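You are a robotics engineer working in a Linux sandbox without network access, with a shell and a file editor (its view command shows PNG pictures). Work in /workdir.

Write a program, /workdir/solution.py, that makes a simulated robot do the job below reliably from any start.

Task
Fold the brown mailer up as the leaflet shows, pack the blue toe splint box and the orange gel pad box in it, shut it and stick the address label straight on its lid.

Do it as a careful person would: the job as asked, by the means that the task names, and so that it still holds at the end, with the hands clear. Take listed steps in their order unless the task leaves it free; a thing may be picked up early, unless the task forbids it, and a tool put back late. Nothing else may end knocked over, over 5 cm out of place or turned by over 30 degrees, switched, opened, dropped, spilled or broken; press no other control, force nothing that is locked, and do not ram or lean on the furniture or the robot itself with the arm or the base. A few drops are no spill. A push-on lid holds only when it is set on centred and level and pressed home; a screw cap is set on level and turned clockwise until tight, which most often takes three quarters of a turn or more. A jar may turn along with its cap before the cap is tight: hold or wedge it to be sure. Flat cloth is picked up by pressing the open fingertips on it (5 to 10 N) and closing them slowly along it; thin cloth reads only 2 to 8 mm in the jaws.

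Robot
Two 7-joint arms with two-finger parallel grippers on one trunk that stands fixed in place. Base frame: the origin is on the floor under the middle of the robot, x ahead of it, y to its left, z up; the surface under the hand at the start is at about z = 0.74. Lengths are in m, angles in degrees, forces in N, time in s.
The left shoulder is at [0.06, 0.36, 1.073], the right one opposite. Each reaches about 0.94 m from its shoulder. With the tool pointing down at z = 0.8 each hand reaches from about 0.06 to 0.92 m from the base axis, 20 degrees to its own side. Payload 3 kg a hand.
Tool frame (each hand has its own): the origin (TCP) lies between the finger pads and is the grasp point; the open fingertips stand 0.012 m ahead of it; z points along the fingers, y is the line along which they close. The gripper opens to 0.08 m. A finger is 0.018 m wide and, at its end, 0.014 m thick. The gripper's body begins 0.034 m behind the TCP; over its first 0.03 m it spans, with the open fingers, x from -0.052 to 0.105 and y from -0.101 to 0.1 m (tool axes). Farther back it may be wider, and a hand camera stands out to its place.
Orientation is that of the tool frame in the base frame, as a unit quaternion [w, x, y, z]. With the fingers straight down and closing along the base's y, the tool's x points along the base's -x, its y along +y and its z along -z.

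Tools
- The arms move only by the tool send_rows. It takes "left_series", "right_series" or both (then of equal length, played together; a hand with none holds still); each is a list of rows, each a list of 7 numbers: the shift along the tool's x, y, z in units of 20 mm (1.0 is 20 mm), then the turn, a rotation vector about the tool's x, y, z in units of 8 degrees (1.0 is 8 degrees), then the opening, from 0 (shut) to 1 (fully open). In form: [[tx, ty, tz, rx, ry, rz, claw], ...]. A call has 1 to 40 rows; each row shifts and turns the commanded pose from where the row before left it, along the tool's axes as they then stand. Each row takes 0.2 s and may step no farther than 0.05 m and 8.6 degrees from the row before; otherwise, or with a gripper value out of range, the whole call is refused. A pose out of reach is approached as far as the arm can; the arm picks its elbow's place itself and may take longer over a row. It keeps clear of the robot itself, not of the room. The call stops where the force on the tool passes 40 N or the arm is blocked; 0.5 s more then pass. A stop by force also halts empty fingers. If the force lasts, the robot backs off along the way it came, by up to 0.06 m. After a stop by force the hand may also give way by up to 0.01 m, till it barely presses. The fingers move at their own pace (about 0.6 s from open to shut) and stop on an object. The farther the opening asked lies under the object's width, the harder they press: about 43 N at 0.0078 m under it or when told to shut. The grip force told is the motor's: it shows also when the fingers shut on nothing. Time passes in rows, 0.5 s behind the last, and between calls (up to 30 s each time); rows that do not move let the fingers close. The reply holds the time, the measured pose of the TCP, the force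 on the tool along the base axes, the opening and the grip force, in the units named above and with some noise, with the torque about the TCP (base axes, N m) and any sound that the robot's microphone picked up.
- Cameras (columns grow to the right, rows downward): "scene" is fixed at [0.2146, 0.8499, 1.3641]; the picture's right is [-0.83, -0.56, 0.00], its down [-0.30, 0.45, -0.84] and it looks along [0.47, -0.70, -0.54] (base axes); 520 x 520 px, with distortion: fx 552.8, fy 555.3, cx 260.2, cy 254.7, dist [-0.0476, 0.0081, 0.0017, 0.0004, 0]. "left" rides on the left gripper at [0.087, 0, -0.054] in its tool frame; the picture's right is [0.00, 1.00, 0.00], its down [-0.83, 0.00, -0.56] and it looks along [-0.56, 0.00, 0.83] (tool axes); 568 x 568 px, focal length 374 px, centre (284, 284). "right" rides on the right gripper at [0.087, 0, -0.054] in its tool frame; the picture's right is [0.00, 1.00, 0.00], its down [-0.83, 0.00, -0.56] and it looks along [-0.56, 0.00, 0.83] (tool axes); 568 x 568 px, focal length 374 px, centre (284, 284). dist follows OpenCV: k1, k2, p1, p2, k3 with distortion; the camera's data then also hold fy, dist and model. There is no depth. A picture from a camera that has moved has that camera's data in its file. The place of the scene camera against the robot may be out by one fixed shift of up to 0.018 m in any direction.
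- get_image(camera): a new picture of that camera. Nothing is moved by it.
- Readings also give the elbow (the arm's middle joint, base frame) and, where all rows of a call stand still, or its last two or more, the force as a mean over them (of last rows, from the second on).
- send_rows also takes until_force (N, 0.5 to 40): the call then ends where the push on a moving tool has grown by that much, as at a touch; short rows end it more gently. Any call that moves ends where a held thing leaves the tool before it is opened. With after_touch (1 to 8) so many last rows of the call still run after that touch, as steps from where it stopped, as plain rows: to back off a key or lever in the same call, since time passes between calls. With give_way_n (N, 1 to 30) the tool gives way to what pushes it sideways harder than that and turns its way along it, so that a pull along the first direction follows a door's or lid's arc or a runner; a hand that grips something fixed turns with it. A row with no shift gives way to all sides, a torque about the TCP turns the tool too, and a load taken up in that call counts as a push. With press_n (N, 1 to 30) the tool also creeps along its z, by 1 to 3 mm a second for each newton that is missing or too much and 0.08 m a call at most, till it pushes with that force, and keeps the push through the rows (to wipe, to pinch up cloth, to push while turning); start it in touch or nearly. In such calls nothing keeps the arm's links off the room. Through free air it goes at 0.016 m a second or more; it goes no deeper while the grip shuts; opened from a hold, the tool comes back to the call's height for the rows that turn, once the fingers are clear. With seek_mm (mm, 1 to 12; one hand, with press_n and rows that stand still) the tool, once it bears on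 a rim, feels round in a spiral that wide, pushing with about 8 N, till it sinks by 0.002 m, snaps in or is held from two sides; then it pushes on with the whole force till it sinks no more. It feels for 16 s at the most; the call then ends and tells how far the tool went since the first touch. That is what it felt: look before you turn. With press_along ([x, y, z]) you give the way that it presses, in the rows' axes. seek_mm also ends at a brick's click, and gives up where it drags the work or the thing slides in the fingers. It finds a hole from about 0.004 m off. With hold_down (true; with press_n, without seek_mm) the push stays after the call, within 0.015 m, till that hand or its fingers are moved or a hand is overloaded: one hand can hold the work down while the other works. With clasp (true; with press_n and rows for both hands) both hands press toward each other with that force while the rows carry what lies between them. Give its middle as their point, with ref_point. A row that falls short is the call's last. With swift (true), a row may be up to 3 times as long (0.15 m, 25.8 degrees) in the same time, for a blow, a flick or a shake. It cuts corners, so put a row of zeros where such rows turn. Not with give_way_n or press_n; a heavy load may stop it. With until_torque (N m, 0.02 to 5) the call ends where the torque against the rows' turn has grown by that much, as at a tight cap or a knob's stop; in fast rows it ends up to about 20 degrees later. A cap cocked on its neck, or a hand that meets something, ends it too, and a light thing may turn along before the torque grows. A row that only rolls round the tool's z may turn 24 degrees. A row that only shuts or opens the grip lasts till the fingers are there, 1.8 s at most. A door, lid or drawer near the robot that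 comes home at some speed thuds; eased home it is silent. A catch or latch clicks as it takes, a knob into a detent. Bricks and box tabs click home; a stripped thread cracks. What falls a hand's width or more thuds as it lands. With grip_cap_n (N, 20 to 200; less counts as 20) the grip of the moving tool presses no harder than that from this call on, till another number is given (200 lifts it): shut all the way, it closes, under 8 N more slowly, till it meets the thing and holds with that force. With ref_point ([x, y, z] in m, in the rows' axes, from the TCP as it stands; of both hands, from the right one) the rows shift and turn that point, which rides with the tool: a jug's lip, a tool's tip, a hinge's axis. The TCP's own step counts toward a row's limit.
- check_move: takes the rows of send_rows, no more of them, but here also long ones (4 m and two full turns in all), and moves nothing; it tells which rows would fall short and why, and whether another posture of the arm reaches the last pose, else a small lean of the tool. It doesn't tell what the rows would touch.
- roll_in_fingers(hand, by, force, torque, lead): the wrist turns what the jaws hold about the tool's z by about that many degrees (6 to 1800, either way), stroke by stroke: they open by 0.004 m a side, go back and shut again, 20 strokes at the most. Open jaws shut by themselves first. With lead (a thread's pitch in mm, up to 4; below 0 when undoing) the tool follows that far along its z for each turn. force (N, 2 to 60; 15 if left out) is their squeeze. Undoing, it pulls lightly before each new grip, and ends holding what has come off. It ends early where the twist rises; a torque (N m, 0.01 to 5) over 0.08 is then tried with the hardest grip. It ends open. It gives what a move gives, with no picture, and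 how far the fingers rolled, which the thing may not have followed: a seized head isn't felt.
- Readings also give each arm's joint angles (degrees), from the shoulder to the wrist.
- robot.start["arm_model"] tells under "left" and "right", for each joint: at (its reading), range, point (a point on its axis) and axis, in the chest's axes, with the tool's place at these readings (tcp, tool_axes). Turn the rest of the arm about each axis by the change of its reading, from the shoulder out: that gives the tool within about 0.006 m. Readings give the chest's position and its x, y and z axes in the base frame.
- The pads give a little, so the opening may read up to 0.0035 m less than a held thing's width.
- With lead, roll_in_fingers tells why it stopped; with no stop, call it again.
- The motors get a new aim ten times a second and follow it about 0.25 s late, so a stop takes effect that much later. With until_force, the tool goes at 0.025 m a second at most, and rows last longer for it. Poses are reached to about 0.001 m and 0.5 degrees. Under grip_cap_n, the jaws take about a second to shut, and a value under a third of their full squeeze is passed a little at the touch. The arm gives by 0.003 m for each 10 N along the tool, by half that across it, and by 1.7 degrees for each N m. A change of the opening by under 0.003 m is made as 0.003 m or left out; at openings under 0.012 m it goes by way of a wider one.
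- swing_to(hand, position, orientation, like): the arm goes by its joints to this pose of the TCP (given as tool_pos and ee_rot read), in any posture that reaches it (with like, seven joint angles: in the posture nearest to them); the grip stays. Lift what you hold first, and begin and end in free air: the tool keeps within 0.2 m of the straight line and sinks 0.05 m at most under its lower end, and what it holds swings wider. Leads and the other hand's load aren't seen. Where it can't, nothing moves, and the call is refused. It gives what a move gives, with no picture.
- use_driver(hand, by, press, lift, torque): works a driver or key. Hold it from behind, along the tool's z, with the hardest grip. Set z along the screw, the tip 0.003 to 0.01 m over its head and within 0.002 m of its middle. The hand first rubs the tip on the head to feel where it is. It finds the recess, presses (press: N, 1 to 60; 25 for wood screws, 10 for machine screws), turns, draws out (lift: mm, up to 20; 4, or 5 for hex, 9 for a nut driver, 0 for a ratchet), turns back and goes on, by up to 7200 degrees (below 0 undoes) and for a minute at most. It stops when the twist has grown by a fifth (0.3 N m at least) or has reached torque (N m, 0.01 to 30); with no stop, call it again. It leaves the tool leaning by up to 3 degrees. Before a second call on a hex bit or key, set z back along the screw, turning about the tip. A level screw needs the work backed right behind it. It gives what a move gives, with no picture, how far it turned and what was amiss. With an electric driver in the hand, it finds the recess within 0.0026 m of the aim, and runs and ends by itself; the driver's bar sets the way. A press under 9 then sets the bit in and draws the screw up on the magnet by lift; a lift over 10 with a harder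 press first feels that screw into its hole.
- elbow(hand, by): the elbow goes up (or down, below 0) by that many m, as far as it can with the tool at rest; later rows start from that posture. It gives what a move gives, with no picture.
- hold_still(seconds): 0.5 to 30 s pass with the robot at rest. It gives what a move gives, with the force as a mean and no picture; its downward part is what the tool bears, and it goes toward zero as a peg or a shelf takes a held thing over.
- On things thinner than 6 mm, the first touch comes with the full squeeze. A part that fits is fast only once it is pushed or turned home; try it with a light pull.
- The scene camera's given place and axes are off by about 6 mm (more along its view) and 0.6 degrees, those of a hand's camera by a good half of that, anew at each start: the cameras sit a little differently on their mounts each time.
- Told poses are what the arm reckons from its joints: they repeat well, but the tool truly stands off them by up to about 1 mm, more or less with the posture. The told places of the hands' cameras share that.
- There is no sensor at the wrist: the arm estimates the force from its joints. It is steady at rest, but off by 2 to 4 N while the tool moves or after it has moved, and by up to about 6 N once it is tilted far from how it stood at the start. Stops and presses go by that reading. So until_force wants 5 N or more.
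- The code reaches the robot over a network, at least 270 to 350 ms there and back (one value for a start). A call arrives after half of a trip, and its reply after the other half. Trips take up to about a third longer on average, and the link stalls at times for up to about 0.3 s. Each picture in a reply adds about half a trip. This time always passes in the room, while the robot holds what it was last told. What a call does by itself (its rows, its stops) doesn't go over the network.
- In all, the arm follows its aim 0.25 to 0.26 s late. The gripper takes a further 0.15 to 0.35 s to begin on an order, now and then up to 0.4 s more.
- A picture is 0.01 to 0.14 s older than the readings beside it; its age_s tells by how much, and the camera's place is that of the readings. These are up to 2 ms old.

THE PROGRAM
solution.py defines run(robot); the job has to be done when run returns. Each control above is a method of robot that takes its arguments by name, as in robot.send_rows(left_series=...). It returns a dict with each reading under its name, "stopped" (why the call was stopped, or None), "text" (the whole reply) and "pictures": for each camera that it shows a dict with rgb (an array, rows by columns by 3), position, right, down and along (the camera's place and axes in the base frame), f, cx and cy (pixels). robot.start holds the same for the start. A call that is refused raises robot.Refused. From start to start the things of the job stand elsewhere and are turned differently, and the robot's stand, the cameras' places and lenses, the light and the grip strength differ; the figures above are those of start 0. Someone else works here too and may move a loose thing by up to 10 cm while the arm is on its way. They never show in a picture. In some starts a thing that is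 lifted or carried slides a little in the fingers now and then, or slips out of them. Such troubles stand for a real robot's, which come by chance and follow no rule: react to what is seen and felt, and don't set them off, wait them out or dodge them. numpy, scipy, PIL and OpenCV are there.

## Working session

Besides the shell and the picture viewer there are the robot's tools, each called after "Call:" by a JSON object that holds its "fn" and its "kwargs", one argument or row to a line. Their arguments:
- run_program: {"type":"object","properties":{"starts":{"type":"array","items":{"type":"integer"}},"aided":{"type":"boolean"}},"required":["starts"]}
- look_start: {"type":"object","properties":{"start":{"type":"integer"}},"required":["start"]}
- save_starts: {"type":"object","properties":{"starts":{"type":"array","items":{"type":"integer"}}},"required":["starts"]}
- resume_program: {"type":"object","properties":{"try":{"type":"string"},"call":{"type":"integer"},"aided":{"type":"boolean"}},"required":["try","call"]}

Start 0 reads:
time: 0.0
left_tool_pos: [0.4237, 0.3334, 1.0521]
left_ee_rot: [0.0, -0.001, 1.0, -0.001]
left_force: [0.0, 0.0, 0.0]
left_moment: [0.0, 0.0, 0.0]
left_opening: 0.0799
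left_grasp_force: 0.1
left_joint angles: [2.9, -31.6, 1.2, 152.4, 0.8, 59.1, 3.6]
left_elbow: [-0.035, 0.3628, 1.3851]
right_tool_pos: [0.6676, -0.1492, 1.0289]
right_ee_rot: [0.001, 0.001, 1.0, -0.001]
right_force: [0.0, 0.0, 0.0]
right_moment: [0.0, 0.0, 0.0]
right_opening: 0.0799
right_grasp_force: 0.1
right_joint angles: [14.7, 18.5, 4.9, 100.1, -1.9, 61.4, 20.4]
right_elbow: [0.2309, -0.3081, 1.3472]
chest position: [-0.0001, 0.0003, 1.073]
chest axes: [[1.0, 0.0, 0.0], [0.0, 1.0, 0.0], [0.0, 0.0, 1.0]]
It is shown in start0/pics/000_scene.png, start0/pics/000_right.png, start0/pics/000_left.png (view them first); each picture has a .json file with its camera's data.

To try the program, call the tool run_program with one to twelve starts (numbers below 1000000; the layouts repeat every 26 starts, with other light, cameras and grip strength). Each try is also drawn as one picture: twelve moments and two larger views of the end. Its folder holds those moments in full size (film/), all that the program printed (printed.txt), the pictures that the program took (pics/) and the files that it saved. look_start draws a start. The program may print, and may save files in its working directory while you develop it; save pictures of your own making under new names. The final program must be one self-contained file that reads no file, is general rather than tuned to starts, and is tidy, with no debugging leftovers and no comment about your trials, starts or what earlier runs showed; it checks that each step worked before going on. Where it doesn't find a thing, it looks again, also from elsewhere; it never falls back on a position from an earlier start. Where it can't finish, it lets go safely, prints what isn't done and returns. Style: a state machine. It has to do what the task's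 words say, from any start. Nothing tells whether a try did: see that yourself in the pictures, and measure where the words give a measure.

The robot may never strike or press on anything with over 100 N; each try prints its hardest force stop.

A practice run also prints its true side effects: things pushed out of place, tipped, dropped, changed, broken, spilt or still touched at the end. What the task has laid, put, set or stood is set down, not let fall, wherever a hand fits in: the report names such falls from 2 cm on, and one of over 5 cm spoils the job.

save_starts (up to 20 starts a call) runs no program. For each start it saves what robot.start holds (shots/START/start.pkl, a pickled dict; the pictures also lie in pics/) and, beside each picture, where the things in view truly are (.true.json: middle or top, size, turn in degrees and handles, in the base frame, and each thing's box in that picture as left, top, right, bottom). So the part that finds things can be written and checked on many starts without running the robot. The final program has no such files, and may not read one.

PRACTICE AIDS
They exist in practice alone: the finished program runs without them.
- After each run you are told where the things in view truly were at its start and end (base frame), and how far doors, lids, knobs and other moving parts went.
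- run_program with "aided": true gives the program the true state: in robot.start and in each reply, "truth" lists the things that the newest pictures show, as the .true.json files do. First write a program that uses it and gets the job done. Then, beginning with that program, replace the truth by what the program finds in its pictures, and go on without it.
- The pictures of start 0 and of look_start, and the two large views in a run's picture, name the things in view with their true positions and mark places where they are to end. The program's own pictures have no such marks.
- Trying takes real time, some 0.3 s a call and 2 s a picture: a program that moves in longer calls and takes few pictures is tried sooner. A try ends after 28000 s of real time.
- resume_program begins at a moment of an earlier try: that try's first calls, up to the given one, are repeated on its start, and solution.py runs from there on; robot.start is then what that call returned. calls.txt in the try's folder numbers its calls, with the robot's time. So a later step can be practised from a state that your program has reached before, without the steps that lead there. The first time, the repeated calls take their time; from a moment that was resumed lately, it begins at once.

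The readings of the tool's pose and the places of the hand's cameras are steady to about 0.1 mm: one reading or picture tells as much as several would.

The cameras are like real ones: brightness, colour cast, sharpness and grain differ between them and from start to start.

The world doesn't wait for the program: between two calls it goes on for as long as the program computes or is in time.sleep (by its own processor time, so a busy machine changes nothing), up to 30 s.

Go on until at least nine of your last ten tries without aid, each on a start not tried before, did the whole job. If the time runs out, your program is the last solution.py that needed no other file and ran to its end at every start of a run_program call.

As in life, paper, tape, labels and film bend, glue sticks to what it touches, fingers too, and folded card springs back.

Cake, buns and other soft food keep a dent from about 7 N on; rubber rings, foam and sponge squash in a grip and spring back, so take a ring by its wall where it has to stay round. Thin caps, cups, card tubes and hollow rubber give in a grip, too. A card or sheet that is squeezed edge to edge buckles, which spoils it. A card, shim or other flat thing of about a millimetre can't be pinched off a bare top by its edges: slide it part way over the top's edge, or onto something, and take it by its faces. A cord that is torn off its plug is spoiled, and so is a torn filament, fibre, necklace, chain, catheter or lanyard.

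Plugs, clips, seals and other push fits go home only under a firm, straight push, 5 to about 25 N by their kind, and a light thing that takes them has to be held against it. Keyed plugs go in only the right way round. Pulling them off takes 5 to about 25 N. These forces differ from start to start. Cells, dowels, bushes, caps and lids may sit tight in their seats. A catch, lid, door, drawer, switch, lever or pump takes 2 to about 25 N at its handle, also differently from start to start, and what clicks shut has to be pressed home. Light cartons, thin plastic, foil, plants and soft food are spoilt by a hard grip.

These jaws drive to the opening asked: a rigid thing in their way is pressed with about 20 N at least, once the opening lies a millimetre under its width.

```bash
cd /workdir; ls -laR . | head -50; cat start0/pics/*.json; nproc; free -g; python3 -V
```

```text
.:
total 16
drwxr-xr-x  4 agent agent 4096 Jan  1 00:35 .
drwxr-xr-x 22 root  root  4096 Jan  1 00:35 ..
drwxr-xr-x  2 agent agent 4096 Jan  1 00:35 pics
drwxr-xr-x  3 agent agent 4096 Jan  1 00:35 start0

./pics:
total 8
drwxr-xr-x 2 agent agent 4096 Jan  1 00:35 .
drwxr-xr-x 4 agent agent 4096 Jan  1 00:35 ..

./start0:
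total 12
drwxr-xr-x 3 agent agent 4096 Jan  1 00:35 .
drwxr-xr-x 4 agent agent 4096 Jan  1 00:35 ..
drwxr-xr-x 2 agent agent 4096 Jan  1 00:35 pics

./start0/pics:
total 1168
drwxr-xr-x 2 agent agent   4096 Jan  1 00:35 .
drwxr-xr-x 3 agent agent   4096 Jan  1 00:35 ..
-rw-r--r-- 1 agent agent    195 Jan  1  1970 000_left.json
-rw-r--r-- 1 agent agent 352672 Jan  1  1970 000_left.png
-rw-r--r-- 1 agent agent    197 Jan  1  1970 000_right.json
-rw-r--r-- 1 agent agent 371390 Jan  1  1970 000_right.png
-rw-r--r-- 1 agent agent    277 Jan  1  1970 000_scene.json
-rw-r--r-- 1 agent agent 445436 Jan  1  1970 000_scene.png
{"position": [0.3374, 0.3337, 1.1052], "right": [-0.0023, 1.0, -0.0018], "down": [0.827, 0.0029, 0.5623], "along": [0.5623, -0.0002, -0.827], "f": 373.7, "cx": 284.0, "cy": 284.0, "age_s": 0.044}{"position": [0.5807, -0.1493, 1.0824], "right": [0.0002, 1.0, -0.0017], "down": [0.8257, 0.0009, 0.5642], "along": [0.5642, -0.0015, -0.8257], "f": 373.7, "cx": 284.0, "cy": 284.0, "age_s": 0.045}{"position": [0.2146, 0.8499, 1.3641], "right": [-0.8303, -0.5573, 0.0], "down": [-0.3036, 0.4523, -0.8386], "along": [0.4674, -0.6963, -0.5447], "f": 552.8, "cx": 260.2, "cy": 254.7, "fy": 555.3, "dist": [-0.0476, 0.0081, 0.0017, 0.0004, 0], "model": "radial", "age_s": 0.041}2
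               total        used        free      shared  buff/cache   available
Mem:               3           0           3           0           0           3
Swap:              0           0           0
Python 3.13.15
```

View /workdir/start0/pics/000_scene.png

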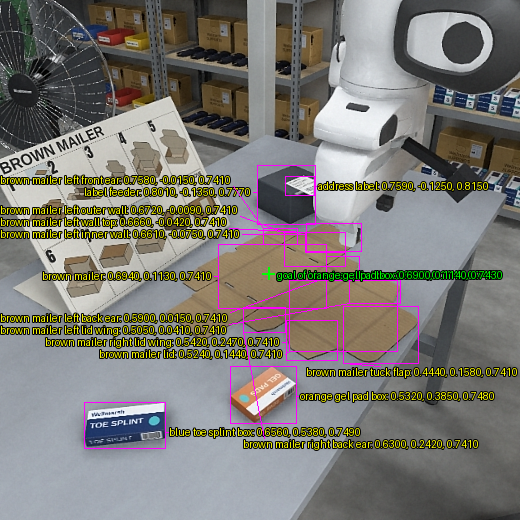

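View /workdir/start0/pics/000_right.png

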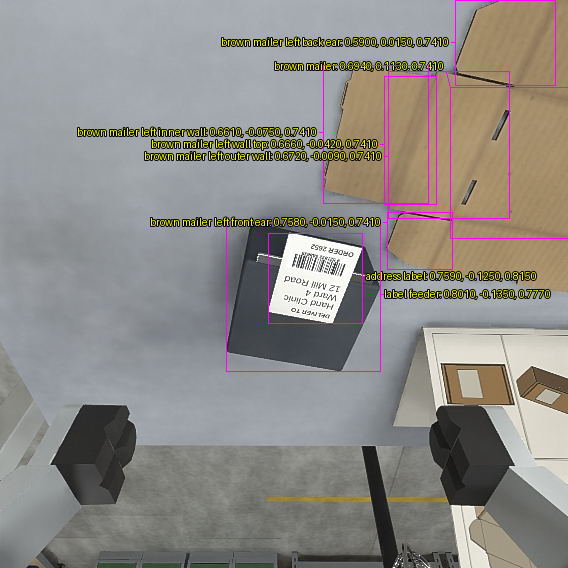

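View /workdir/start0/pics/000_left.png

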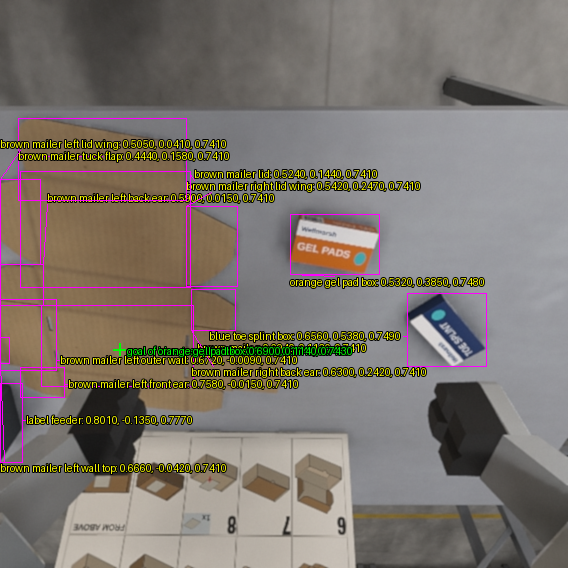

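Call:
{"fn": "save_starts", "kwargs": {
  "starts": [0,1,2,3,4,5,6,7,8,9,10,11,12]
}}

```text
shots/0: start.pkl, pics/000_scene.true.json, pics/000_right.true.json, pics/000_left.true.json
shots/1: start.pkl, pics/000_scene.true.json, pics/000_right.true.json, pics/000_left.true.json
shots/2: start.pkl, pics/000_scene.true.json, pics/000_right.true.json, pics/000_left.true.json
shots/3: start.pkl, pics/000_scene.true.json, pics/000_right.true.json, pics/000_left.true.json
shots/4: start.pkl, pics/000_scene.true.json, pics/000_right.true.json, pics/000_left.true.json
shots/5: start.pkl, pics/000_scene.true.json, pics/000_right.true.json, pics/000_left.true.json
shots/6: start.pkl, pics/000_scene.true.json, pics/000_right.true.json, pics/000_left.true.json
shots/7: start.pkl, pics/000_scene.true.json, pics/000_right.true.json, pics/000_left.true.json
shots/8: start.pkl, pics/000_scene.true.json, pics/000_right.true.json, pics/000_left.true.json
shots/9: start.pkl, pics/000_scene.true.json, pics/000_right.true.json, pics/000_left.true.json
shots/10: start.pkl, pics/000_scene.true.json, pics/000_right.true.json, pics/000_left.true.json
shots/11: start.pkl, pics/000_scene.true.json, pics/000_right.true.json, pics/000_left.true.json
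shots/12: start.pkl, pics/000_scene.true.json, pics/000_right.true.json, pics/000_left.true.json
```

```bash
cd /workdir; ls shots/0 shots/0/pics; cat shots/0/pics/000_scene.true.json; echo; python3 -c "
import pickle
s=pickle.load(open('shots/0/start.pkl','rb'))
for k,v in s.items():
    if k=='pictures':
        for c,p in v.items(): print(c,{a:(b if a!='rgb' else b.shape) for a,b in p.items()})
    else: print(k,repr(v))
"
```

```text
shots/0:
pics
start.pkl

shots/0/pics:
000_left.json
000_left.png
000_left.true.json
000_right.json
000_right.png
000_right.true.json
000_scene.json
000_scene.png
000_scene.true.json
{"time_s": 0.0, "things": [{"name": "brown mailer", "centre": [0.694, 0.113, 0.741], "size": [0.186, 0.113, 0.003], "yaw": 80.0, "tilt": 0, "foot_top_z": [0.74, 0.743], "box": [218, 244, 326, 308]}, {"name": "blue toe splint box", "centre": [0.656, 0.538, 0.749], "size": [0.105, 0.048, 0.018], "yaw": -137.0, "tilt": 0, "foot_top_z": [0.74, 0.758], "box": [84, 402, 165, 448]}, {"name": "brown mailer inside", "top": [0.69, 0.114, 0.743], "size": [0.142, 0.086], "yaw": 80.0}, {"name": "orange gel pad box", "centre": [0.532, 0.385, 0.748], "size": [0.085, 0.05, 0.017], "yaw": 79.0, "tilt": 0, "foot_top_z": [0.74, 0.757], "box": [230, 366, 296, 423]}, {"name": "address label", "centre": [0.759, -0.125, 0.815], "size": [0.06, 0.08, 0.0], "yaw": -103.0, "tilt": 0, "foot_top_z": [0.815, 0.816], "box": [285, 176, 314, 195]}, {"name": "label feeder", "centre": [0.801, -0.135, 0.777], "size": [0.12, 0.118, 0.075], "yaw": -103.0, "tilt": 0, "foot_top_z": [0.74, 0.815], "box": [257, 165, 315, 224]}, {"name": "brown mailer left inner wall", "centre": [0.661, -0.075, 0.741], "handles": [[0.657, -0.097, 0.741]], "moves": "turns", "axis": [-0.98, 0.18, 0.0], "pivot": [0.666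, -0.045, 0.741], "now": 0.0, "shut_open": [90.0, 0.0], "box": [306, 223, 361, 251]}, {"name": "brown mailer left wall top", "centre": [0.666, -0.042, 0.741], "moves": "turns", "axis": [-0.98, 0.18, 0.0], "pivot": [0.667, -0.038, 0.741], "now": 0.0, "shut_open": [90.0, 0.0], "box": [305, 232, 345, 252]}, {"name": "brown mailer left outer wall", "centre": [0.672, -0.009, 0.741], "moves": "turns", "axis": [-0.98, 0.18, 0.0], "pivot": [0.678, 0.022, 0.741], "now": -0.0, "shut_open": [90.0, 0.0], "box": [284, 232, 345, 266]}, {"name": "brown mailer left front ear", "centre": [0.758, -0.015, 0.741], "handles": [[0.751, -0.033, 0.741]], "moves": "turns", "axis": [-0.98, 0.18, 0.0], "pivot": [0.765, 0.01, 0.741], "now": -0.0, "shut_open": [90.0, 0.0], "box": [263, 228, 297, 244]}, {"name": "brown mailer left back ear", "centre": [0.59, 0.015, 0.741], "handles": [[0.59, -0.004, 0.741]], "moves": "turns", "axis": [-0.98, 0.18, 0.0], "pivot": [0.592, 0.04, 0.741], "now": 0.0, "shut_open": [90.0, 0.0], "box": [326, 256, 359, 277]}, {"name": "brown mailer right lid wing", "centre": [0.542, 0.247, 0.741], "handles": [[0.534, 0.27, 0.741]], "moves": "turns", "axis": [0.98, -0.18, 0.0], "pivot": [0.54, 0.224, 0.741], "now": 0.0, "shut_open": [90.0, 0.0], "box": [286, 320, 337, 360]}, {"name": "brown mailer tuck flap", "centre": [0.444, 0.158, 0.741], "handles": [[0.425, 0.161, 0.741]], "moves": "turns", "axis": [0.18, 0.98, 0.0], "pivot": [0.471, 0.153, 0.741], "now": -0.0, "shut_open": [90.0, 0.0], "box": [343, 306, 418, 363]}, {"name": "brown mailer lid", "centre": [0.524, 0.144, 0.741], "moves": "turns", "axis": [0.18, 0.98, 0.0], "pivot": [0.578, 0.134, 0.741], "now": -0.0, "shut_open": [90.0, 0.0], "box": [289, 280, 397, 351]}, {"name": "brown mailer left lid wing", "centre": [0.505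, 0.041, 0.741], "handles": [[0.49, 0.022, 0.741]], "moves": "turns", "axis": [-0.98, 0.18, 0.0], "pivot": [0.512, 0.063, 0.741], "now": 0.0, "shut_open": [90.0, 0.0], "box": [349, 277, 400, 303]}, {"name": "brown mailer right back ear", "centre": [0.63, 0.242, 0.741], "handles": [[0.637, 0.26, 0.741]], "moves": "turns", "axis": [0.98, -0.18, 0.0], "pivot": [0.623, 0.217, 0.741], "now": 0.0, "shut_open": [90.0, 0.0], "box": [243, 307, 285, 332]}]}
stopped None
text 'time: 0.0\nleft_tool_pos: [0.4237, 0.3334, 1.0521]\nleft_ee_rot: [0.0, -0.001, 1.0, -0.001]\nleft_force: [0.0, 0.0, 0.0]\nleft_moment: [0.0, 0.0, 0.0]\nleft_opening: 0.0799\nleft_grasp_force: 0.1\nleft_joint angles: [2.9, -31.6, 1.2, 152.4, 0.8, 59.1, 3.6]\nleft_elbow: [-0.035, 0.3628, 1.3851]\nright_tool_pos: [0.6676, -0.1492, 1.0289]\nright_ee_rot: [0.001, 0.001, 1.0, -0.001]\nright_force: [0.0, 0.0, 0.0]\nright_moment: [0.0, 0.0, 0.0]\nright_opening: 0.0799\nright_grasp_force: 0.1\nright_joint angles: [14.7, 18.5, 4.9, 100.1, -1.9, 61.4, 20.4]\nright_elbow: [0.2309, -0.3081, 1.3472]\nchest position: [-0.0001, 0.0003, 1.073]\nchest axes: [[1.0, 0.0, 0.0], [0.0, 1.0, 0.0], [0.0, 0.0, 1.0]]'
time 0.0
left_tool_pos [0.4237, 0.3334, 1.0521]
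left_ee_rot [0.0, -0.001, 1.0, -0.001]
left_force [0.0, 0.0, 0.0]
left_moment [0.0, 0.0, 0.0]
left_opening 0.0799
left_grasp_force 0.1
left_joint angles [2.9, -31.6, 1.2, 152.4, 0.8, 59.1, 3.6]
left_elbow [-0.035, 0.3628, 1.3851]
right_tool_pos [0.6676, -0.1492, 1.0289]
right_ee_rot [0.001, 0.001, 1.0, -0.001]
right_force [0.0, 0.0, 0.0]
right_moment [0.0, 0.0, 0.0]
right_opening 0.0799
right_grasp_force 0.1
right_joint angles [14.7, 18.5, 4.9, 100.1, -1.9, 61.4, 20.4]
right_elbow [0.2309, -0.3081, 1.3472]
chest position [-0.0001, 0.0003, 1.073]
chest axes [[1.0, 0.0, 0.0], [0.0, 1.0, 0.0], [0.0, 0.0, 1.0]]
scene {'position': array([0.2146, 0.8499, 1.3641]), 'right': array([-0.8303, -0.5573,  0.    ]), 'down': array([-0.3036,  0.4523, -0.8386]), 'along': array([ 0.4674, -0.6963, -0.5447]), 'f': 552.8, 'cx': 260.2, 'cy': 254.7, 'fy': 555.3, 'dist': array([-0.0476,  0.0081,  0.0017,  0.0004,  0.    ]), 'model': 'radial', 'age_s': 0.041, 'rgb': (520, 520, 3)}
right {'position': array([ 0.5807, -0.1493,  1.0824]), 'right': array([ 2.0e-04,  1.0e+00, -1.7e-03]), 'down': array([0.8257, 0.0009, 0.5642]), 'along': array([ 0.5642, -0.0015, -0.8257]), 'f': 373.7, 'cx': 284.0, 'cy': 284.0, 'age_s': 0.045, 'rgb': (568, 568, 3)}
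left {'position': array([0.3374, 0.3337, 1.1052]), 'right': array([-0.0023,  1.    , -0.0018]), 'down': array([0.827 , 0.0029, 0.5623]), 'along': array([ 5.623e-01, -2.000e-04, -8.270e-01]), 'f': 373.7, 'cx': 284.0, 'cy': 284.0, 'age_s': 0.044, 'rgb': (568, 568, 3)}
arm_model {'left': {'at': [2.87, -31.56, 1.21, 152.44, 0.81, 59.14, 3.6], 'range': [[-164.0, 164.0], [-99.0, 99.0], [-164.0, 164.0], [6.0, 174.0], [-164.0, 164.0], [-33.0, 179.0], [-209.0, 119.0]], 'point': [[0.06, 0.36, 0.0], [0.06, 0.36, 0.0], [-0.1052, 0.3683, 0.2693], [-0.0351, 0.363, 0.3124], [0.336, 0.3391, 0.1861], [0.336, 0.3391, 0.1861], [0.4238, 0.3336, 0.0791]], 'axis': [[0.0, 0.0, -1.0], [0.0501, 0.9987, 0.0], [0.5227, -0.0262, -0.8521], [0.0681, 0.9976, 0.0111], [-0.8566, 0.0528, 0.5134], [0.0609, 0.9981, -0.0011], [0.0006, 0.001, 1.0]], 'slides': [False, False, False, False, False, False, False], 'tcp': [0.4238, 0.3335, -0.0209], 'tool_axes': [[-1.0, -0.0019, 0.0006], [-0.0019, 1.0, -0.001], [-0.0006, -0.001, -1.0]]}, 'right': {'at': [14.74, 18.5, 4.95, 100.08, -1.89, 61.43, 20.39], 'range': [[-164.0, 164.0], [-99.0, 99.0], [-164.0, 164.0], [6.0, 174.0], [-164.0, 164.0], [-33.0, 179.0], [-209.0, 119.0]], 'point': [[0.06, -0.36, 0.0], [0.06, -0.36, 0.0], [0.157, -0.3345, 0.2997], [0.2306, -0.3078, 0.2736], [0.5849, -0.1796, 0.1628], [0.5849, -0.1796, 0.1628], [0.6676, -0.1491, 0.0559]], 'axis': [[0.0, 0.0, 1.0], [-0.2544, 0.9671, 0.0], [0.3069, 0.0807, 0.9483], [-0.3326, 0.9427, 0.0274], [0.8243, 0.3046, -0.4773], [-0.3475, 0.9377, -0.0016], [0.0016, -0.0011, -1.0]], 'slides': [False, False, False, False, False, False, False], 'tcp': [0.6677, -0.1492, -0.0441], 'tool_axes': [[-1.0, 0.0009, -0.0016], [0.0009, 1.0, -0.0011], [0.0016, -0.0011, -1.0]]}}
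```

```bash
cd /workdir; mkdir -p tmp; python3 -c "
from PIL import Image
for cam in ['scene','left','right']:
    W=Image.new('RGB',(4*500,3*500))
    for i in range(12):
        im=Image.open(f'shots/{i}/pics/000_{cam}.png').convert('RGB').resize((500,500))
        W.paste(im,((i%4)*500,(i//4)*500))
    W.save(f'tmp/all_{cam}.png')
"
python3 - <<'E'
import json
for i in range(13):
    T={}
    for c in ['scene','left','right']:
        for t in json.load(open(f'/workdir/shots/{i}/pics/000_{c}.true.json'))['things']: T[t['name']]=t
    print(i)
    for n,t in T.items():
        if 'size' in t: print('   ',n,t.get('centre',t.get('top')),t['size'],t['yaw'])
    print('    ',[n.replace('brown mailer ','') for n,t in T.items() if 'size' not in t])
E
```

```text
0
    brown mailer [0.694, 0.113, 0.741] [0.186, 0.113, 0.003] 80.0
    blue toe splint box [0.656, 0.538, 0.749] [0.105, 0.048, 0.018] -137.0
    brown mailer inside [0.69, 0.114, 0.743] [0.142, 0.086] 80.0
    orange gel pad box [0.532, 0.385, 0.748] [0.085, 0.05, 0.017] 79.0
    address label [0.759, -0.125, 0.815] [0.06, 0.08, 0.0] -103.0
    label feeder [0.801, -0.135, 0.777] [0.12, 0.118, 0.075] -103.0
     ['left inner wall', 'left wall top', 'left outer wall', 'left front ear', 'left back ear', 'right lid wing', 'tuck flap', 'lid', 'left lid wing', 'right back ear']
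1
    brown mailer [0.643, 0.233, 0.741] [0.186, 0.113, 0.003] -163.0
    blue toe splint box [0.581, 0.517, 0.749] [0.105, 0.048, 0.018] -83.0
    brown mailer inside [0.644, 0.229, 0.743] [0.142, 0.086] -163.0
    orange gel pad box [0.679, 0.519, 0.748] [0.085, 0.05, 0.017] -63.0
    address label [0.515, -0.281, 0.815] [0.06, 0.08, 0.0] -116.0
     ['right lid wing', 'right front ear', 'right back ear', 'front wall', 'lid', 'tuck flap', 'right wall top', 'right inner wall', 'right outer wall', 'back wall', 'left front ear']
2
    brown mailer [0.518, 0.101, 0.741] [0.186, 0.113, 0.003] -105.0
    blue toe splint box [0.509, 0.435, 0.749] [0.105, 0.048, 0.018] -101.0
    brown mailer inside [0.522, 0.1, 0.743] [0.142, 0.086] -105.0
    orange gel pad box [0.677, 0.452, 0.748] [0.085, 0.05, 0.017] 94.0
    address label [0.557, -0.299, 0.815] [0.06, 0.08, 0.0] -86.0
     ['right lid wing', 'right back ear', 'left inner wall', 'lid', 'back wall', 'left wall top', 'left front ear', 'tuck flap', 'left outer wall', 'right outer wall', 'right wall top']
3
    brown mailer [0.599, -0.007, 0.741] [0.186, 0.113, 0.003] -60.0
    blue toe splint box [0.705, 0.279, 0.749] [0.105, 0.048, 0.018] 32.0
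    brown mailer inside [0.603, -0.005, 0.743] [0.142, 0.086] -60.0
    orange gel pad box [0.504, 0.389, 0.748] [0.085, 0.05, 0.017] -125.0
    address label [0.747, -0.354, 0.815] [0.06, 0.08, 0.0] -60.0
     ['left inner wall', 'left wall top', 'left outer wall', 'right wall top', 'right inner wall', 'left back ear', 'right outer wall', 'right front ear', 'right back ear', 'left front ear', 'left lid wing']
4
    brown mailer [0.572, -0.092, 0.741] [0.186, 0.113, 0.003] -81.0
    blue toe splint box [0.551, 0.206, 0.749] [0.105, 0.048, 0.018] -96.0
    brown mailer inside [0.576, -0.091, 0.743] [0.142, 0.086] -81.0
    orange gel pad box [0.777, 0.248, 0.748] [0.085, 0.05, 0.017] 157.0
    address label [0.65, -0.421, 0.815] [0.06, 0.08, 0.0] -107.0
     ['right front ear', 'left inner wall', 'right outer wall', 'right wall top', 'right inner wall', 'left wall top', 'front wall', 'left outer wall', 'left front ear', 'right back ear', 'left back ear']
5
    brown mailer [0.534, 0.105, 0.741] [0.186, 0.113, 0.003] -126.0
    blue toe splint box [0.542, 0.38, 0.749] [0.105, 0.048, 0.018] -178.0
    brown mailer inside [0.537, 0.103, 0.743] [0.142, 0.086] -126.0
    orange gel pad box [0.688, 0.383, 0.748] [0.085, 0.05, 0.017] -164.0
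    address label [0.567, -0.317, 0.815] [0.06, 0.08, 0.0] -54.0
    label feeder [0.602, -0.292, 0.777] [0.12, 0.118, 0.075] -54.0
     ['right back ear', 'right lid wing', 'right inner wall', 'right wall top', 'right outer wall', 'lid', 'back wall', 'left front ear', 'tuck flap', 'right front ear']
6
    brown mailer [0.719, 0.047, 0.741] [0.186, 0.113, 0.003] 95.0
    blue toe splint box [0.546, 0.271, 0.749] [0.105, 0.048, 0.018] -33.0
    brown mailer inside [0.715, 0.046, 0.743] [0.142, 0.086] 95.0
    orange gel pad box [0.773, 0.339, 0.748] [0.085, 0.05, 0.017] 51.0
    address label [0.73, -0.329, 0.815] [0.06, 0.08, 0.0] -58.0
    label feeder [0.766, -0.306, 0.777] [0.12, 0.118, 0.075] -58.0
     ['left lid wing', 'left back ear', 'left inner wall', 'left wall top', 'left outer wall', 'lid', 'tuck flap', 'right lid wing', 'back wall', 'right back ear']
7
    brown mailer [0.639, 0.002, 0.741] [0.186, 0.113, 0.003] -8.0
    blue toe splint box [0.618, 0.373, 0.749] [0.105, 0.048, 0.018] 10.0
    brown mailer inside [0.639, 0.006, 0.743] [0.142, 0.086] -8.0
    orange gel pad box [0.491, 0.326, 0.748] [0.085, 0.05, 0.017] 107.0
    address label [0.516, -0.268, 0.815] [0.06, 0.08, 0.0] -118.0
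    label feeder [0.555, -0.288, 0.777] [0.12, 0.118, 0.075] -118.0
     ['front wall', 'right front ear', 'left front ear', 'right outer wall', 'left lid wing', 'left outer wall', 'right wall top', 'tuck flap', 'lid', 'back wall']
8
    brown mailer [0.62, 0.112, 0.741] [0.186, 0.113, 0.003] -167.0
    blue toe splint box [0.563, 0.429, 0.749] [0.105, 0.048, 0.018] 107.0
    brown mailer inside [0.621, 0.108, 0.743] [0.142, 0.086] -167.0
    orange gel pad box [0.801, 0.289, 0.748] [0.085, 0.05, 0.017] 56.0
    address label [0.601, -0.273, 0.815] [0.06, 0.08, 0.0] -103.0
    label feeder [0.643, -0.282, 0.777] [0.12, 0.118, 0.075] -103.0
     ['right lid wing', 'tuck flap', 'right front ear', 'front wall', 'lid', 'right back ear', 'back wall', 'left lid wing', 'left front ear', 'right outer wall']
9
    brown mailer [0.536, 0.162, 0.741] [0.186, 0.113, 0.003] -81.0
    blue toe splint box [0.604, 0.457, 0.749] [0.105, 0.048, 0.018] 46.0
    brown mailer inside [0.54, 0.163, 0.743] [0.142, 0.086] -81.0
    orange gel pad box [0.804, 0.395, 0.748] [0.085, 0.05, 0.017] 15.0
    address label [0.719, -0.194, 0.815] [0.06, 0.08, 0.0] -58.0
    label feeder [0.755, -0.172, 0.777] [0.12, 0.118, 0.075] -58.0
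     ['left inner wall', 'left wall top', 'left outer wall', 'left back ear', 'left front ear', 'right inner wall', 'right wall top', 'right outer wall', 'right back ear', 'left lid wing']
10
    brown mailer [0.539, 0.107, 0.741] [0.186, 0.113, 0.003] -85.0
    blue toe splint box [0.55, 0.437, 0.749] [0.105, 0.048, 0.018] 19.0
    brown mailer inside [0.543, 0.107, 0.743] [0.142, 0.086] -85.0
    orange gel pad box [0.754, 0.361, 0.748] [0.085, 0.05, 0.017] -117.0
    address label [0.662, -0.206, 0.815] [0.06, 0.08, 0.0] -68.0
     ['right front ear', 'front wall', 'right outer wall', 'right wall top', 'right inner wall', 'left inner wall', 'left wall top', 'left outer wall', 'left back ear', 'right back ear', 'left front ear']
11
    brown mailer [0.574, 0.065, 0.741] [0.186, 0.113, 0.003] 86.0
    blue toe splint box [0.658, 0.56, 0.749] [0.105, 0.048, 0.018] 75.0
    brown mailer inside [0.57, 0.065, 0.743] [0.142, 0.086] 86.0
    orange gel pad box [0.675, 0.332, 0.748] [0.085, 0.05, 0.017] -163.0
    address label [0.742, -0.239, 0.815] [0.06, 0.08, 0.0] -105.0
     ['left lid wing', 'left back ear', 'lid', 'right inner wall', 'back wall', 'tuck flap', 'left outer wall', 'left wall top', 'right wall top', 'left inner wall', 'right back ear']
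12
    brown mailer [0.62, 0.03, 0.741] [0.186, 0.113, 0.003] -56.0
    blue toe splint box [0.496, 0.373, 0.749] [0.105, 0.048, 0.018] 87.0
    brown mailer inside [0.624, 0.032, 0.743] [0.142, 0.086] -56.0
    orange gel pad box [0.709, 0.339, 0.748] [0.085, 0.05, 0.017] 144.0
    address label [0.692, -0.341, 0.815] [0.06, 0.08, 0.0] -65.0
    label feeder [0.731, -0.323, 0.777] [0.12, 0.118, 0.075] -65.0
     ['left inner wall', 'left wall top', 'right front ear', 'left outer wall', 'left back ear', 'right wall top', 'right outer wall', 'right inner wall', 'left front ear', 'front wall']
```

View /workdir/tmp/all_scene.png

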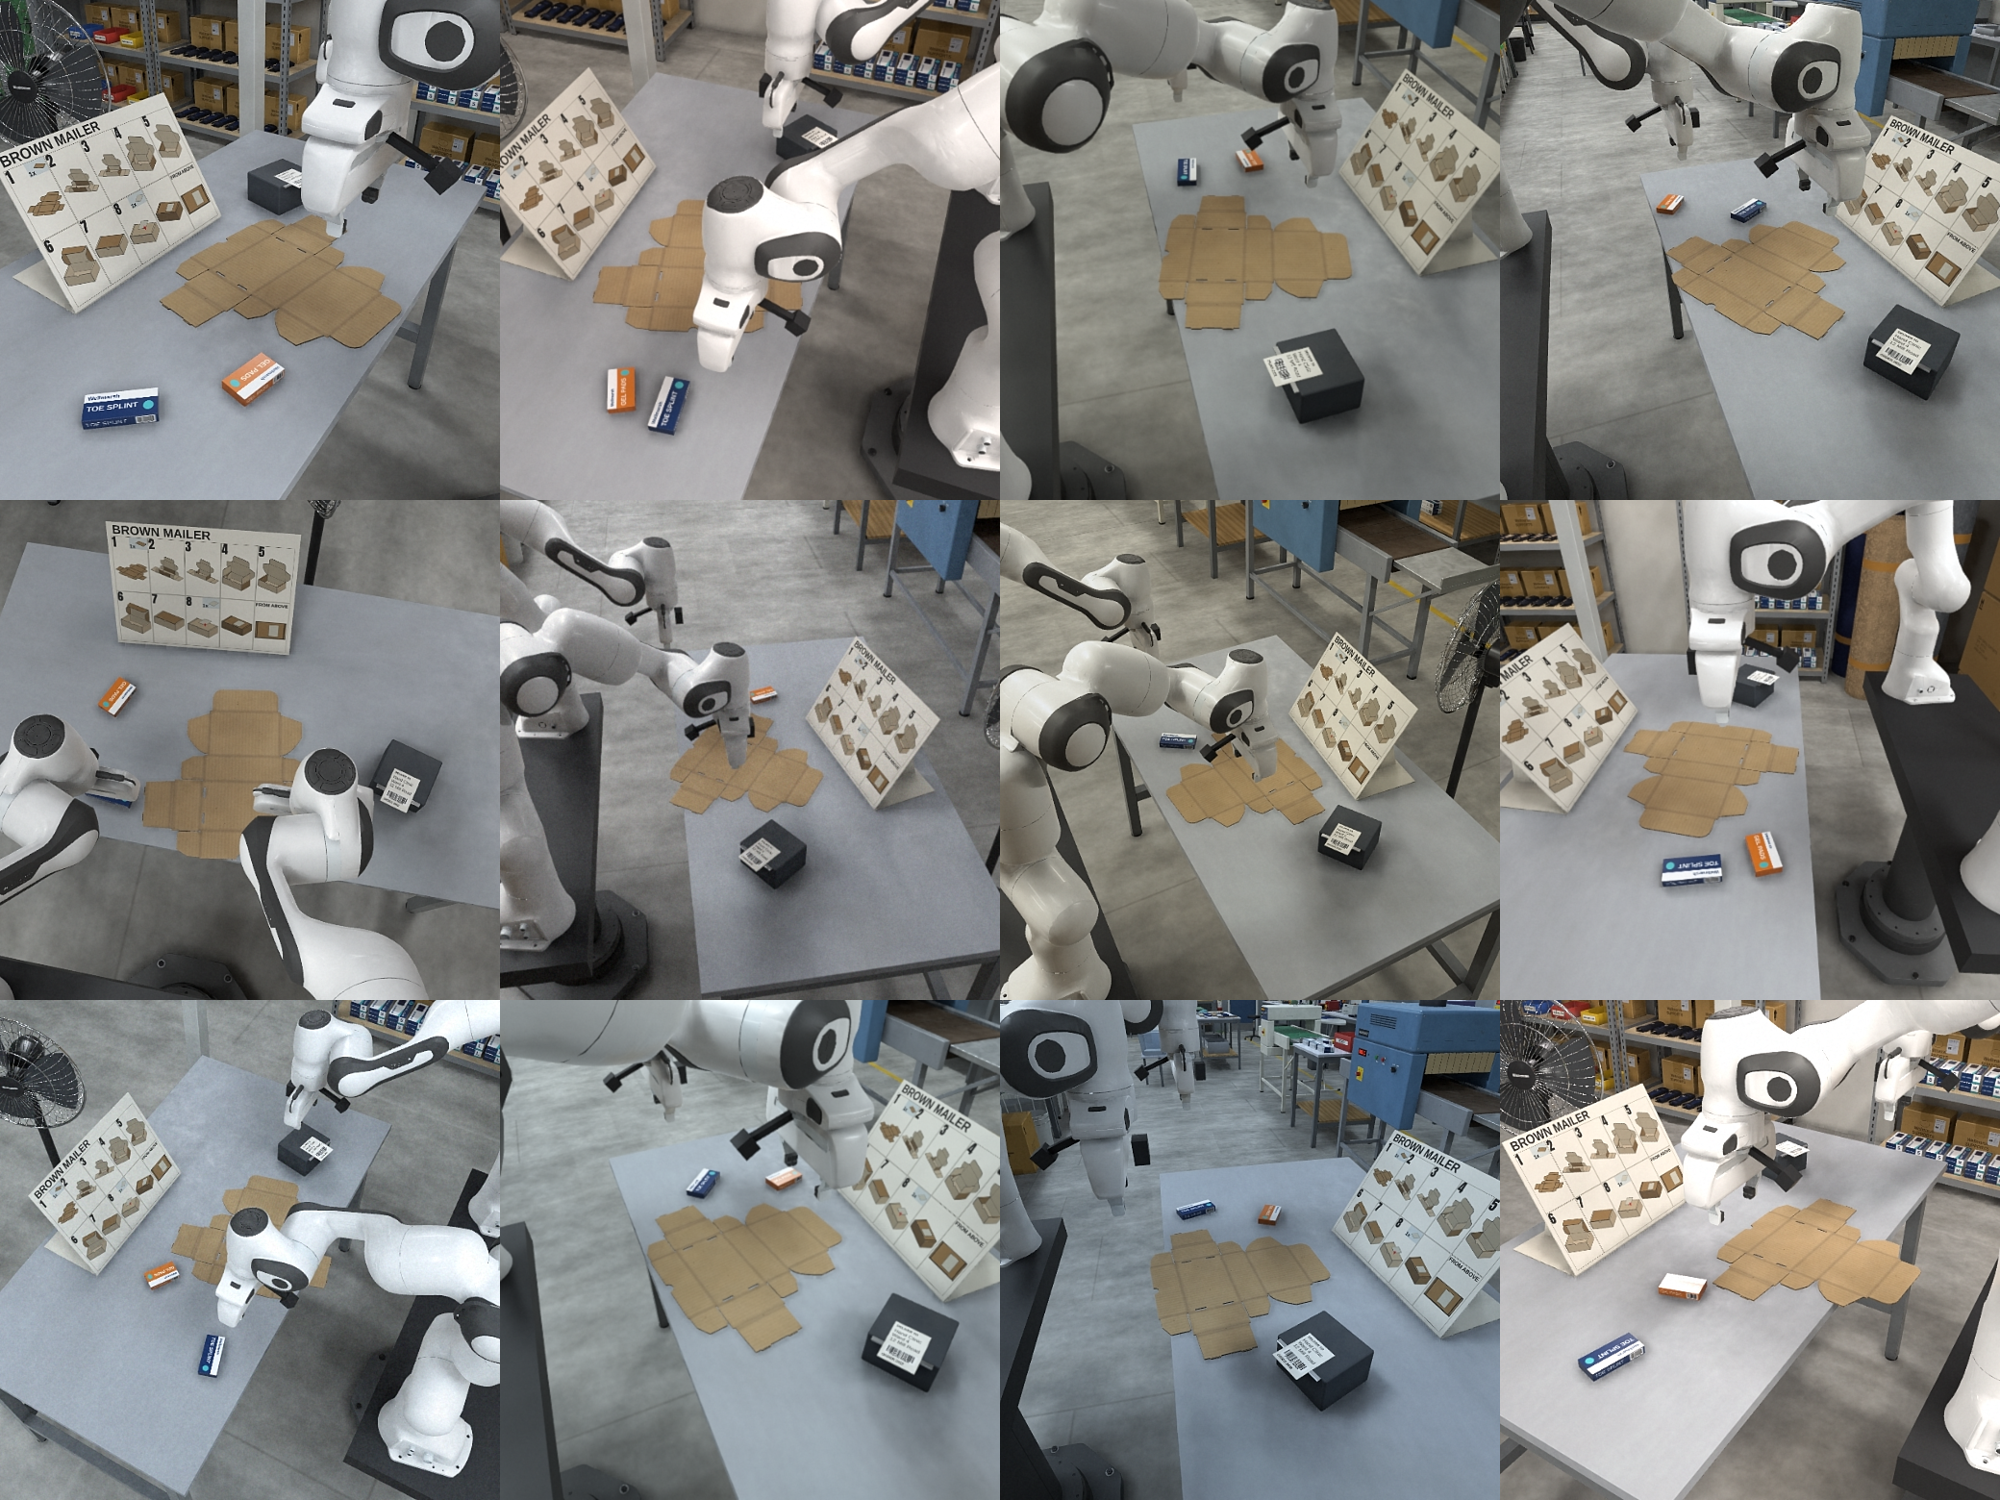

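```bash
cd /workdir; python3 - <<'E'
import json, numpy as np, collections
acc=collections.defaultdict(list)
for i in range(13):
    T={}
    for c in ['scene','left','right']:
        for t in json.load(open(f'/workdir/shots/{i}/pics/000_{c}.true.json'))['things']: T[t['name']]=t
    m=T['brown mailer']; a=np.radians(m['yaw']); c=np.array(m['centre'])
    R=np.array([[np.cos(a),-np.sin(a),0],[np.sin(a),np.cos(a),0],[0,0,1]])
    for n,t in T.items():
        if n.startswith('brown mailer '):
            for k in ['centre','pivot','top']:
                if k in t: acc[(n,k)].append(R.T@(np.array(t[k])-c)*1000)
            if 'handles' in t: acc[(n,'handle')].append(R.T@(np.array(t['handles'][0])-c)*1000)
            if 'axis' in t: acc[(n,'axis')].append(R.T@np.array(t['axis']))
            if 'shut_open' in t: acc[(n,'so')].append(t['shut_open'])
for k in sorted(acc): print(k,len(acc[k]),np.round(np.mean(acc[k],0),1),np.round(np.std(acc[k],0),1))
E
python3 -c "
from PIL import Image
im=Image.open('shots/4/pics/000_scene.png').crop((100,10,330,170)).resize((1380,960),Image.LANCZOS); im.save('tmp/a.png')"
```

```text
('brown mailer back wall', 'axis') 7 [ 1. -0.  0.] [0. 0. 0.]
('brown mailer back wall', 'centre') 7 [-0.1 87.4  0. ] [0.4 0.3 0. ]
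('brown mailer back wall', 'pivot') 7 [ 0.  56.6  0. ] [0.4 0.3 0. ]
('brown mailer back wall', 'so') 7 [90.  0.] [0. 0.]
('brown mailer front wall', 'axis') 6 [-1. -0.  0.] [0. 0. 0.]
('brown mailer front wall', 'centre') 6 [ -0.2 -86.4   0. ] [0.3 0.6 0. ]
('brown mailer front wall', 'pivot') 6 [ -0.2 -56.3   0. ] [0.4 0.6 0. ]
('brown mailer front wall', 'so') 6 [90.  0.] [0. 0.]
('brown mailer inside', 'top') 13 [-0.1  4.1  2. ] [0.4 0.2 0. ]
('brown mailer left back ear', 'axis') 8 [0. 1. 0.] [0. 0. 0.]
('brown mailer left back ear', 'centre') 8 [-114.8   85.7    0. ] [0.2 0.4 0. ]
('brown mailer left back ear', 'handle') 8 [-134.3   81.8    0. ] [0.5 0.5 0. ]
('brown mailer left back ear', 'pivot') 8 [-89.8  88.    0. ] [0.4 0.4 0. ]
('brown mailer left back ear', 'so') 8 [90.  0.] [0. 0.]
('brown mailer left front ear', 'axis') 11 [0. 1. 0.] [0. 0. 0.]
('brown mailer left front ear', 'centre') 11 [-115.1  -85.2    0. ] [0.3 0.4 0. ]
('brown mailer left front ear', 'handle') 11 [-134.4  -81.2    0. ] [0.5 0.7 0. ]
('brown mailer left front ear', 'pivot') 11 [-90.  -87.5   0. ] [0.6 0.5 0. ]
('brown mailer left front ear', 'so') 11 [90.  0.] [0. 0.]
('brown mailer left inner wall', 'axis') 9 [0. 1. 0.] [0. 0. 0.]
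('brown mailer left inner wall', 'centre') 9 [-191.1    0.2    0. ] [0.3 0.9 0. ]
('brown mailer left inner wall', 'handle') 9 [-2.135e+02  1.000e-01  0.000e+00] [0.2 0.7 0. ]
('brown mailer left inner wall', 'pivot') 9 [-161.1    0.2    0. ] [0.5 0.8 0. ]
('brown mailer left inner wall', 'so') 9 [90.  0.] [0. 0.]
('brown mailer left lid wing', 'axis') 7 [0. 1. 0.] [0. 0. 0.]
('brown mailer left lid wing', 'centre') 7 [-104.2  173.7    0. ] [0.5 0.4 0. ]
('brown mailer left lid wing', 'handle') 7 [-125.6  184.8    0. ] [0.8 0.6 0. ]
('brown mailer left lid wing', 'pivot') 7 [-81.6 170.9   0. ] [0.8 0.4 0. ]
('brown mailer left lid wing', 'so') 7 [90.  0.] [0. 0.]
('brown mailer left outer wall', 'axis') 10 [0. 1. 0.] [0. 0. 0.]
('brown mailer left outer wall', 'centre') 10 [-124.1    0.4    0. ] [0.3 0.7 0. ]
('brown mailer left outer wall', 'pivot') 10 [-93.2   0.3   0. ] [0.4 0.6 0. ]
('brown mailer left outer wall', 'so') 10 [90.  0.] [0. 0.]
('brown mailer left wall top', 'axis') 9 [0. 1. 0.] [0. 0. 0.]
('brown mailer left wall top', 'centre') 9 [-157.8    0.3    0. ] [0.3 0.8 0. ]
('brown mailer left wall top', 'pivot') 9 [-154.4    0.4    0. ] [0.4 0.7 0. ]
('brown mailer left wall top', 'so') 9 [90.  0.] [0. 0.]
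('brown mailer lid', 'axis') 8 [ 1. -0.  0.] [0. 0. 0.]
('brown mailer lid', 'centre') 8 [1.000e-01 1.728e+02 0.000e+00] [0.8 0.3 0. ]
('brown mailer lid', 'pivot') 8 [1.000e-01 1.179e+02 0.000e+00] [0.6 0.3 0. ]
('brown mailer lid', 'so') 8 [90.  0.] [0. 0.]
('brown mailer right back ear', 'axis') 11 [-0. -1.  0.] [0. 0. 0.]
('brown mailer right back ear', 'centre') 11 [115.   85.8   0. ] [0.5 0.6 0. ]
('brown mailer right back ear', 'handle') 11 [134.3  81.8   0. ] [0.4 0.7 0. ]
('brown mailer right back ear', 'pivot') 11 [89.9 87.8  0. ] [0.5 0.5 0. ]
('brown mailer right back ear', 'so') 11 [90.  0.] [0. 0.]
('brown mailer right front ear', 'axis') 8 [ 0. -1.  0.] [0. 0. 0.]
('brown mailer right front ear', 'centre') 8 [114.8 -85.6   0. ] [0.4 0.3 0. ]
('brown mailer right front ear', 'handle') 8 [134.1 -81.6   0. ] [0.3 0.5 0. ]
('brown mailer right front ear', 'pivot') 8 [ 89.9 -87.7   0. ] [0.6 0.4 0. ]
('brown mailer right front ear', 'so') 8 [90.  0.] [0. 0.]
('brown mailer right inner wall', 'axis') 8 [ 0. -1.  0.] [0. 0. 0.]
('brown mailer right inner wall', 'centre') 8 [191.2   0.3   0. ] [0.3 1.  0. ]
('brown mailer right inner wall', 'handle') 8 [213.6   0.4   0. ] [0.2 0.7 0. ]
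('brown mailer right inner wall', 'pivot') 8 [161.    0.3   0. ] [0.3 0.9 0. ]
('brown mailer right inner wall', 'so') 8 [90.  0.] [0. 0.]
('brown mailer right lid wing', 'axis') 6 [-0. -1.  0.] [0. 0. 0.]
('brown mailer right lid wing', 'centre') 6 [105.  173.1   0. ] [0.7 0.5 0. ]
('brown mailer right lid wing', 'handle') 6 [126.3 184.7   0. ] [0.6 0.4 0. ]
('brown mailer right lid wing', 'pivot') 6 [ 82.3 170.8   0. ] [0.8 0.5 0. ]
('brown mailer right lid wing', 'so') 6 [90.  0.] [0. 0.]
('brown mailer right outer wall', 'axis') 10 [-0. -1.  0.] [0. 0. 0.]
('brown mailer right outer wall', 'centre') 10 [123.9   0.    0. ] [0.3 0.5 0. ]
('brown mailer right outer wall', 'pivot') 10 [93.3 -0.   0. ] [0.3 0.4 0. ]
('brown mailer right outer wall', 'so') 10 [90.  0.] [0. 0.]
('brown mailer right wall top', 'axis') 10 [ 0. -1.  0.] [0. 0. 0.]
('brown mailer right wall top', 'centre') 10 [157.9   0.3   0. ] [0.3 0.7 0. ]
('brown mailer right wall top', 'pivot') 10 [154.2   0.4   0. ] [0.3 0.6 0. ]
('brown mailer right wall top', 'so') 10 [90.  0.] [0. 0.]
('brown mailer tuck flap', 'axis') 8 [ 1. -0.  0.] [0. 0. 0.]
('brown mailer tuck flap', 'centre') 8 [1.000e-01 2.542e+02 0.000e+00] [1.  0.2 0. ]
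('brown mailer tuck flap', 'handle') 8 [1.000e-01 2.733e+02 0.000e+00] [1.2 0.4 0. ]
('brown mailer tuck flap', 'pivot') 8 [1.00e-01 2.27e+02 0.00e+00] [1.  0.3 0. ]
('brown mailer tuck flap', 'so') 8 [90.  0.] [0. 0.]
```

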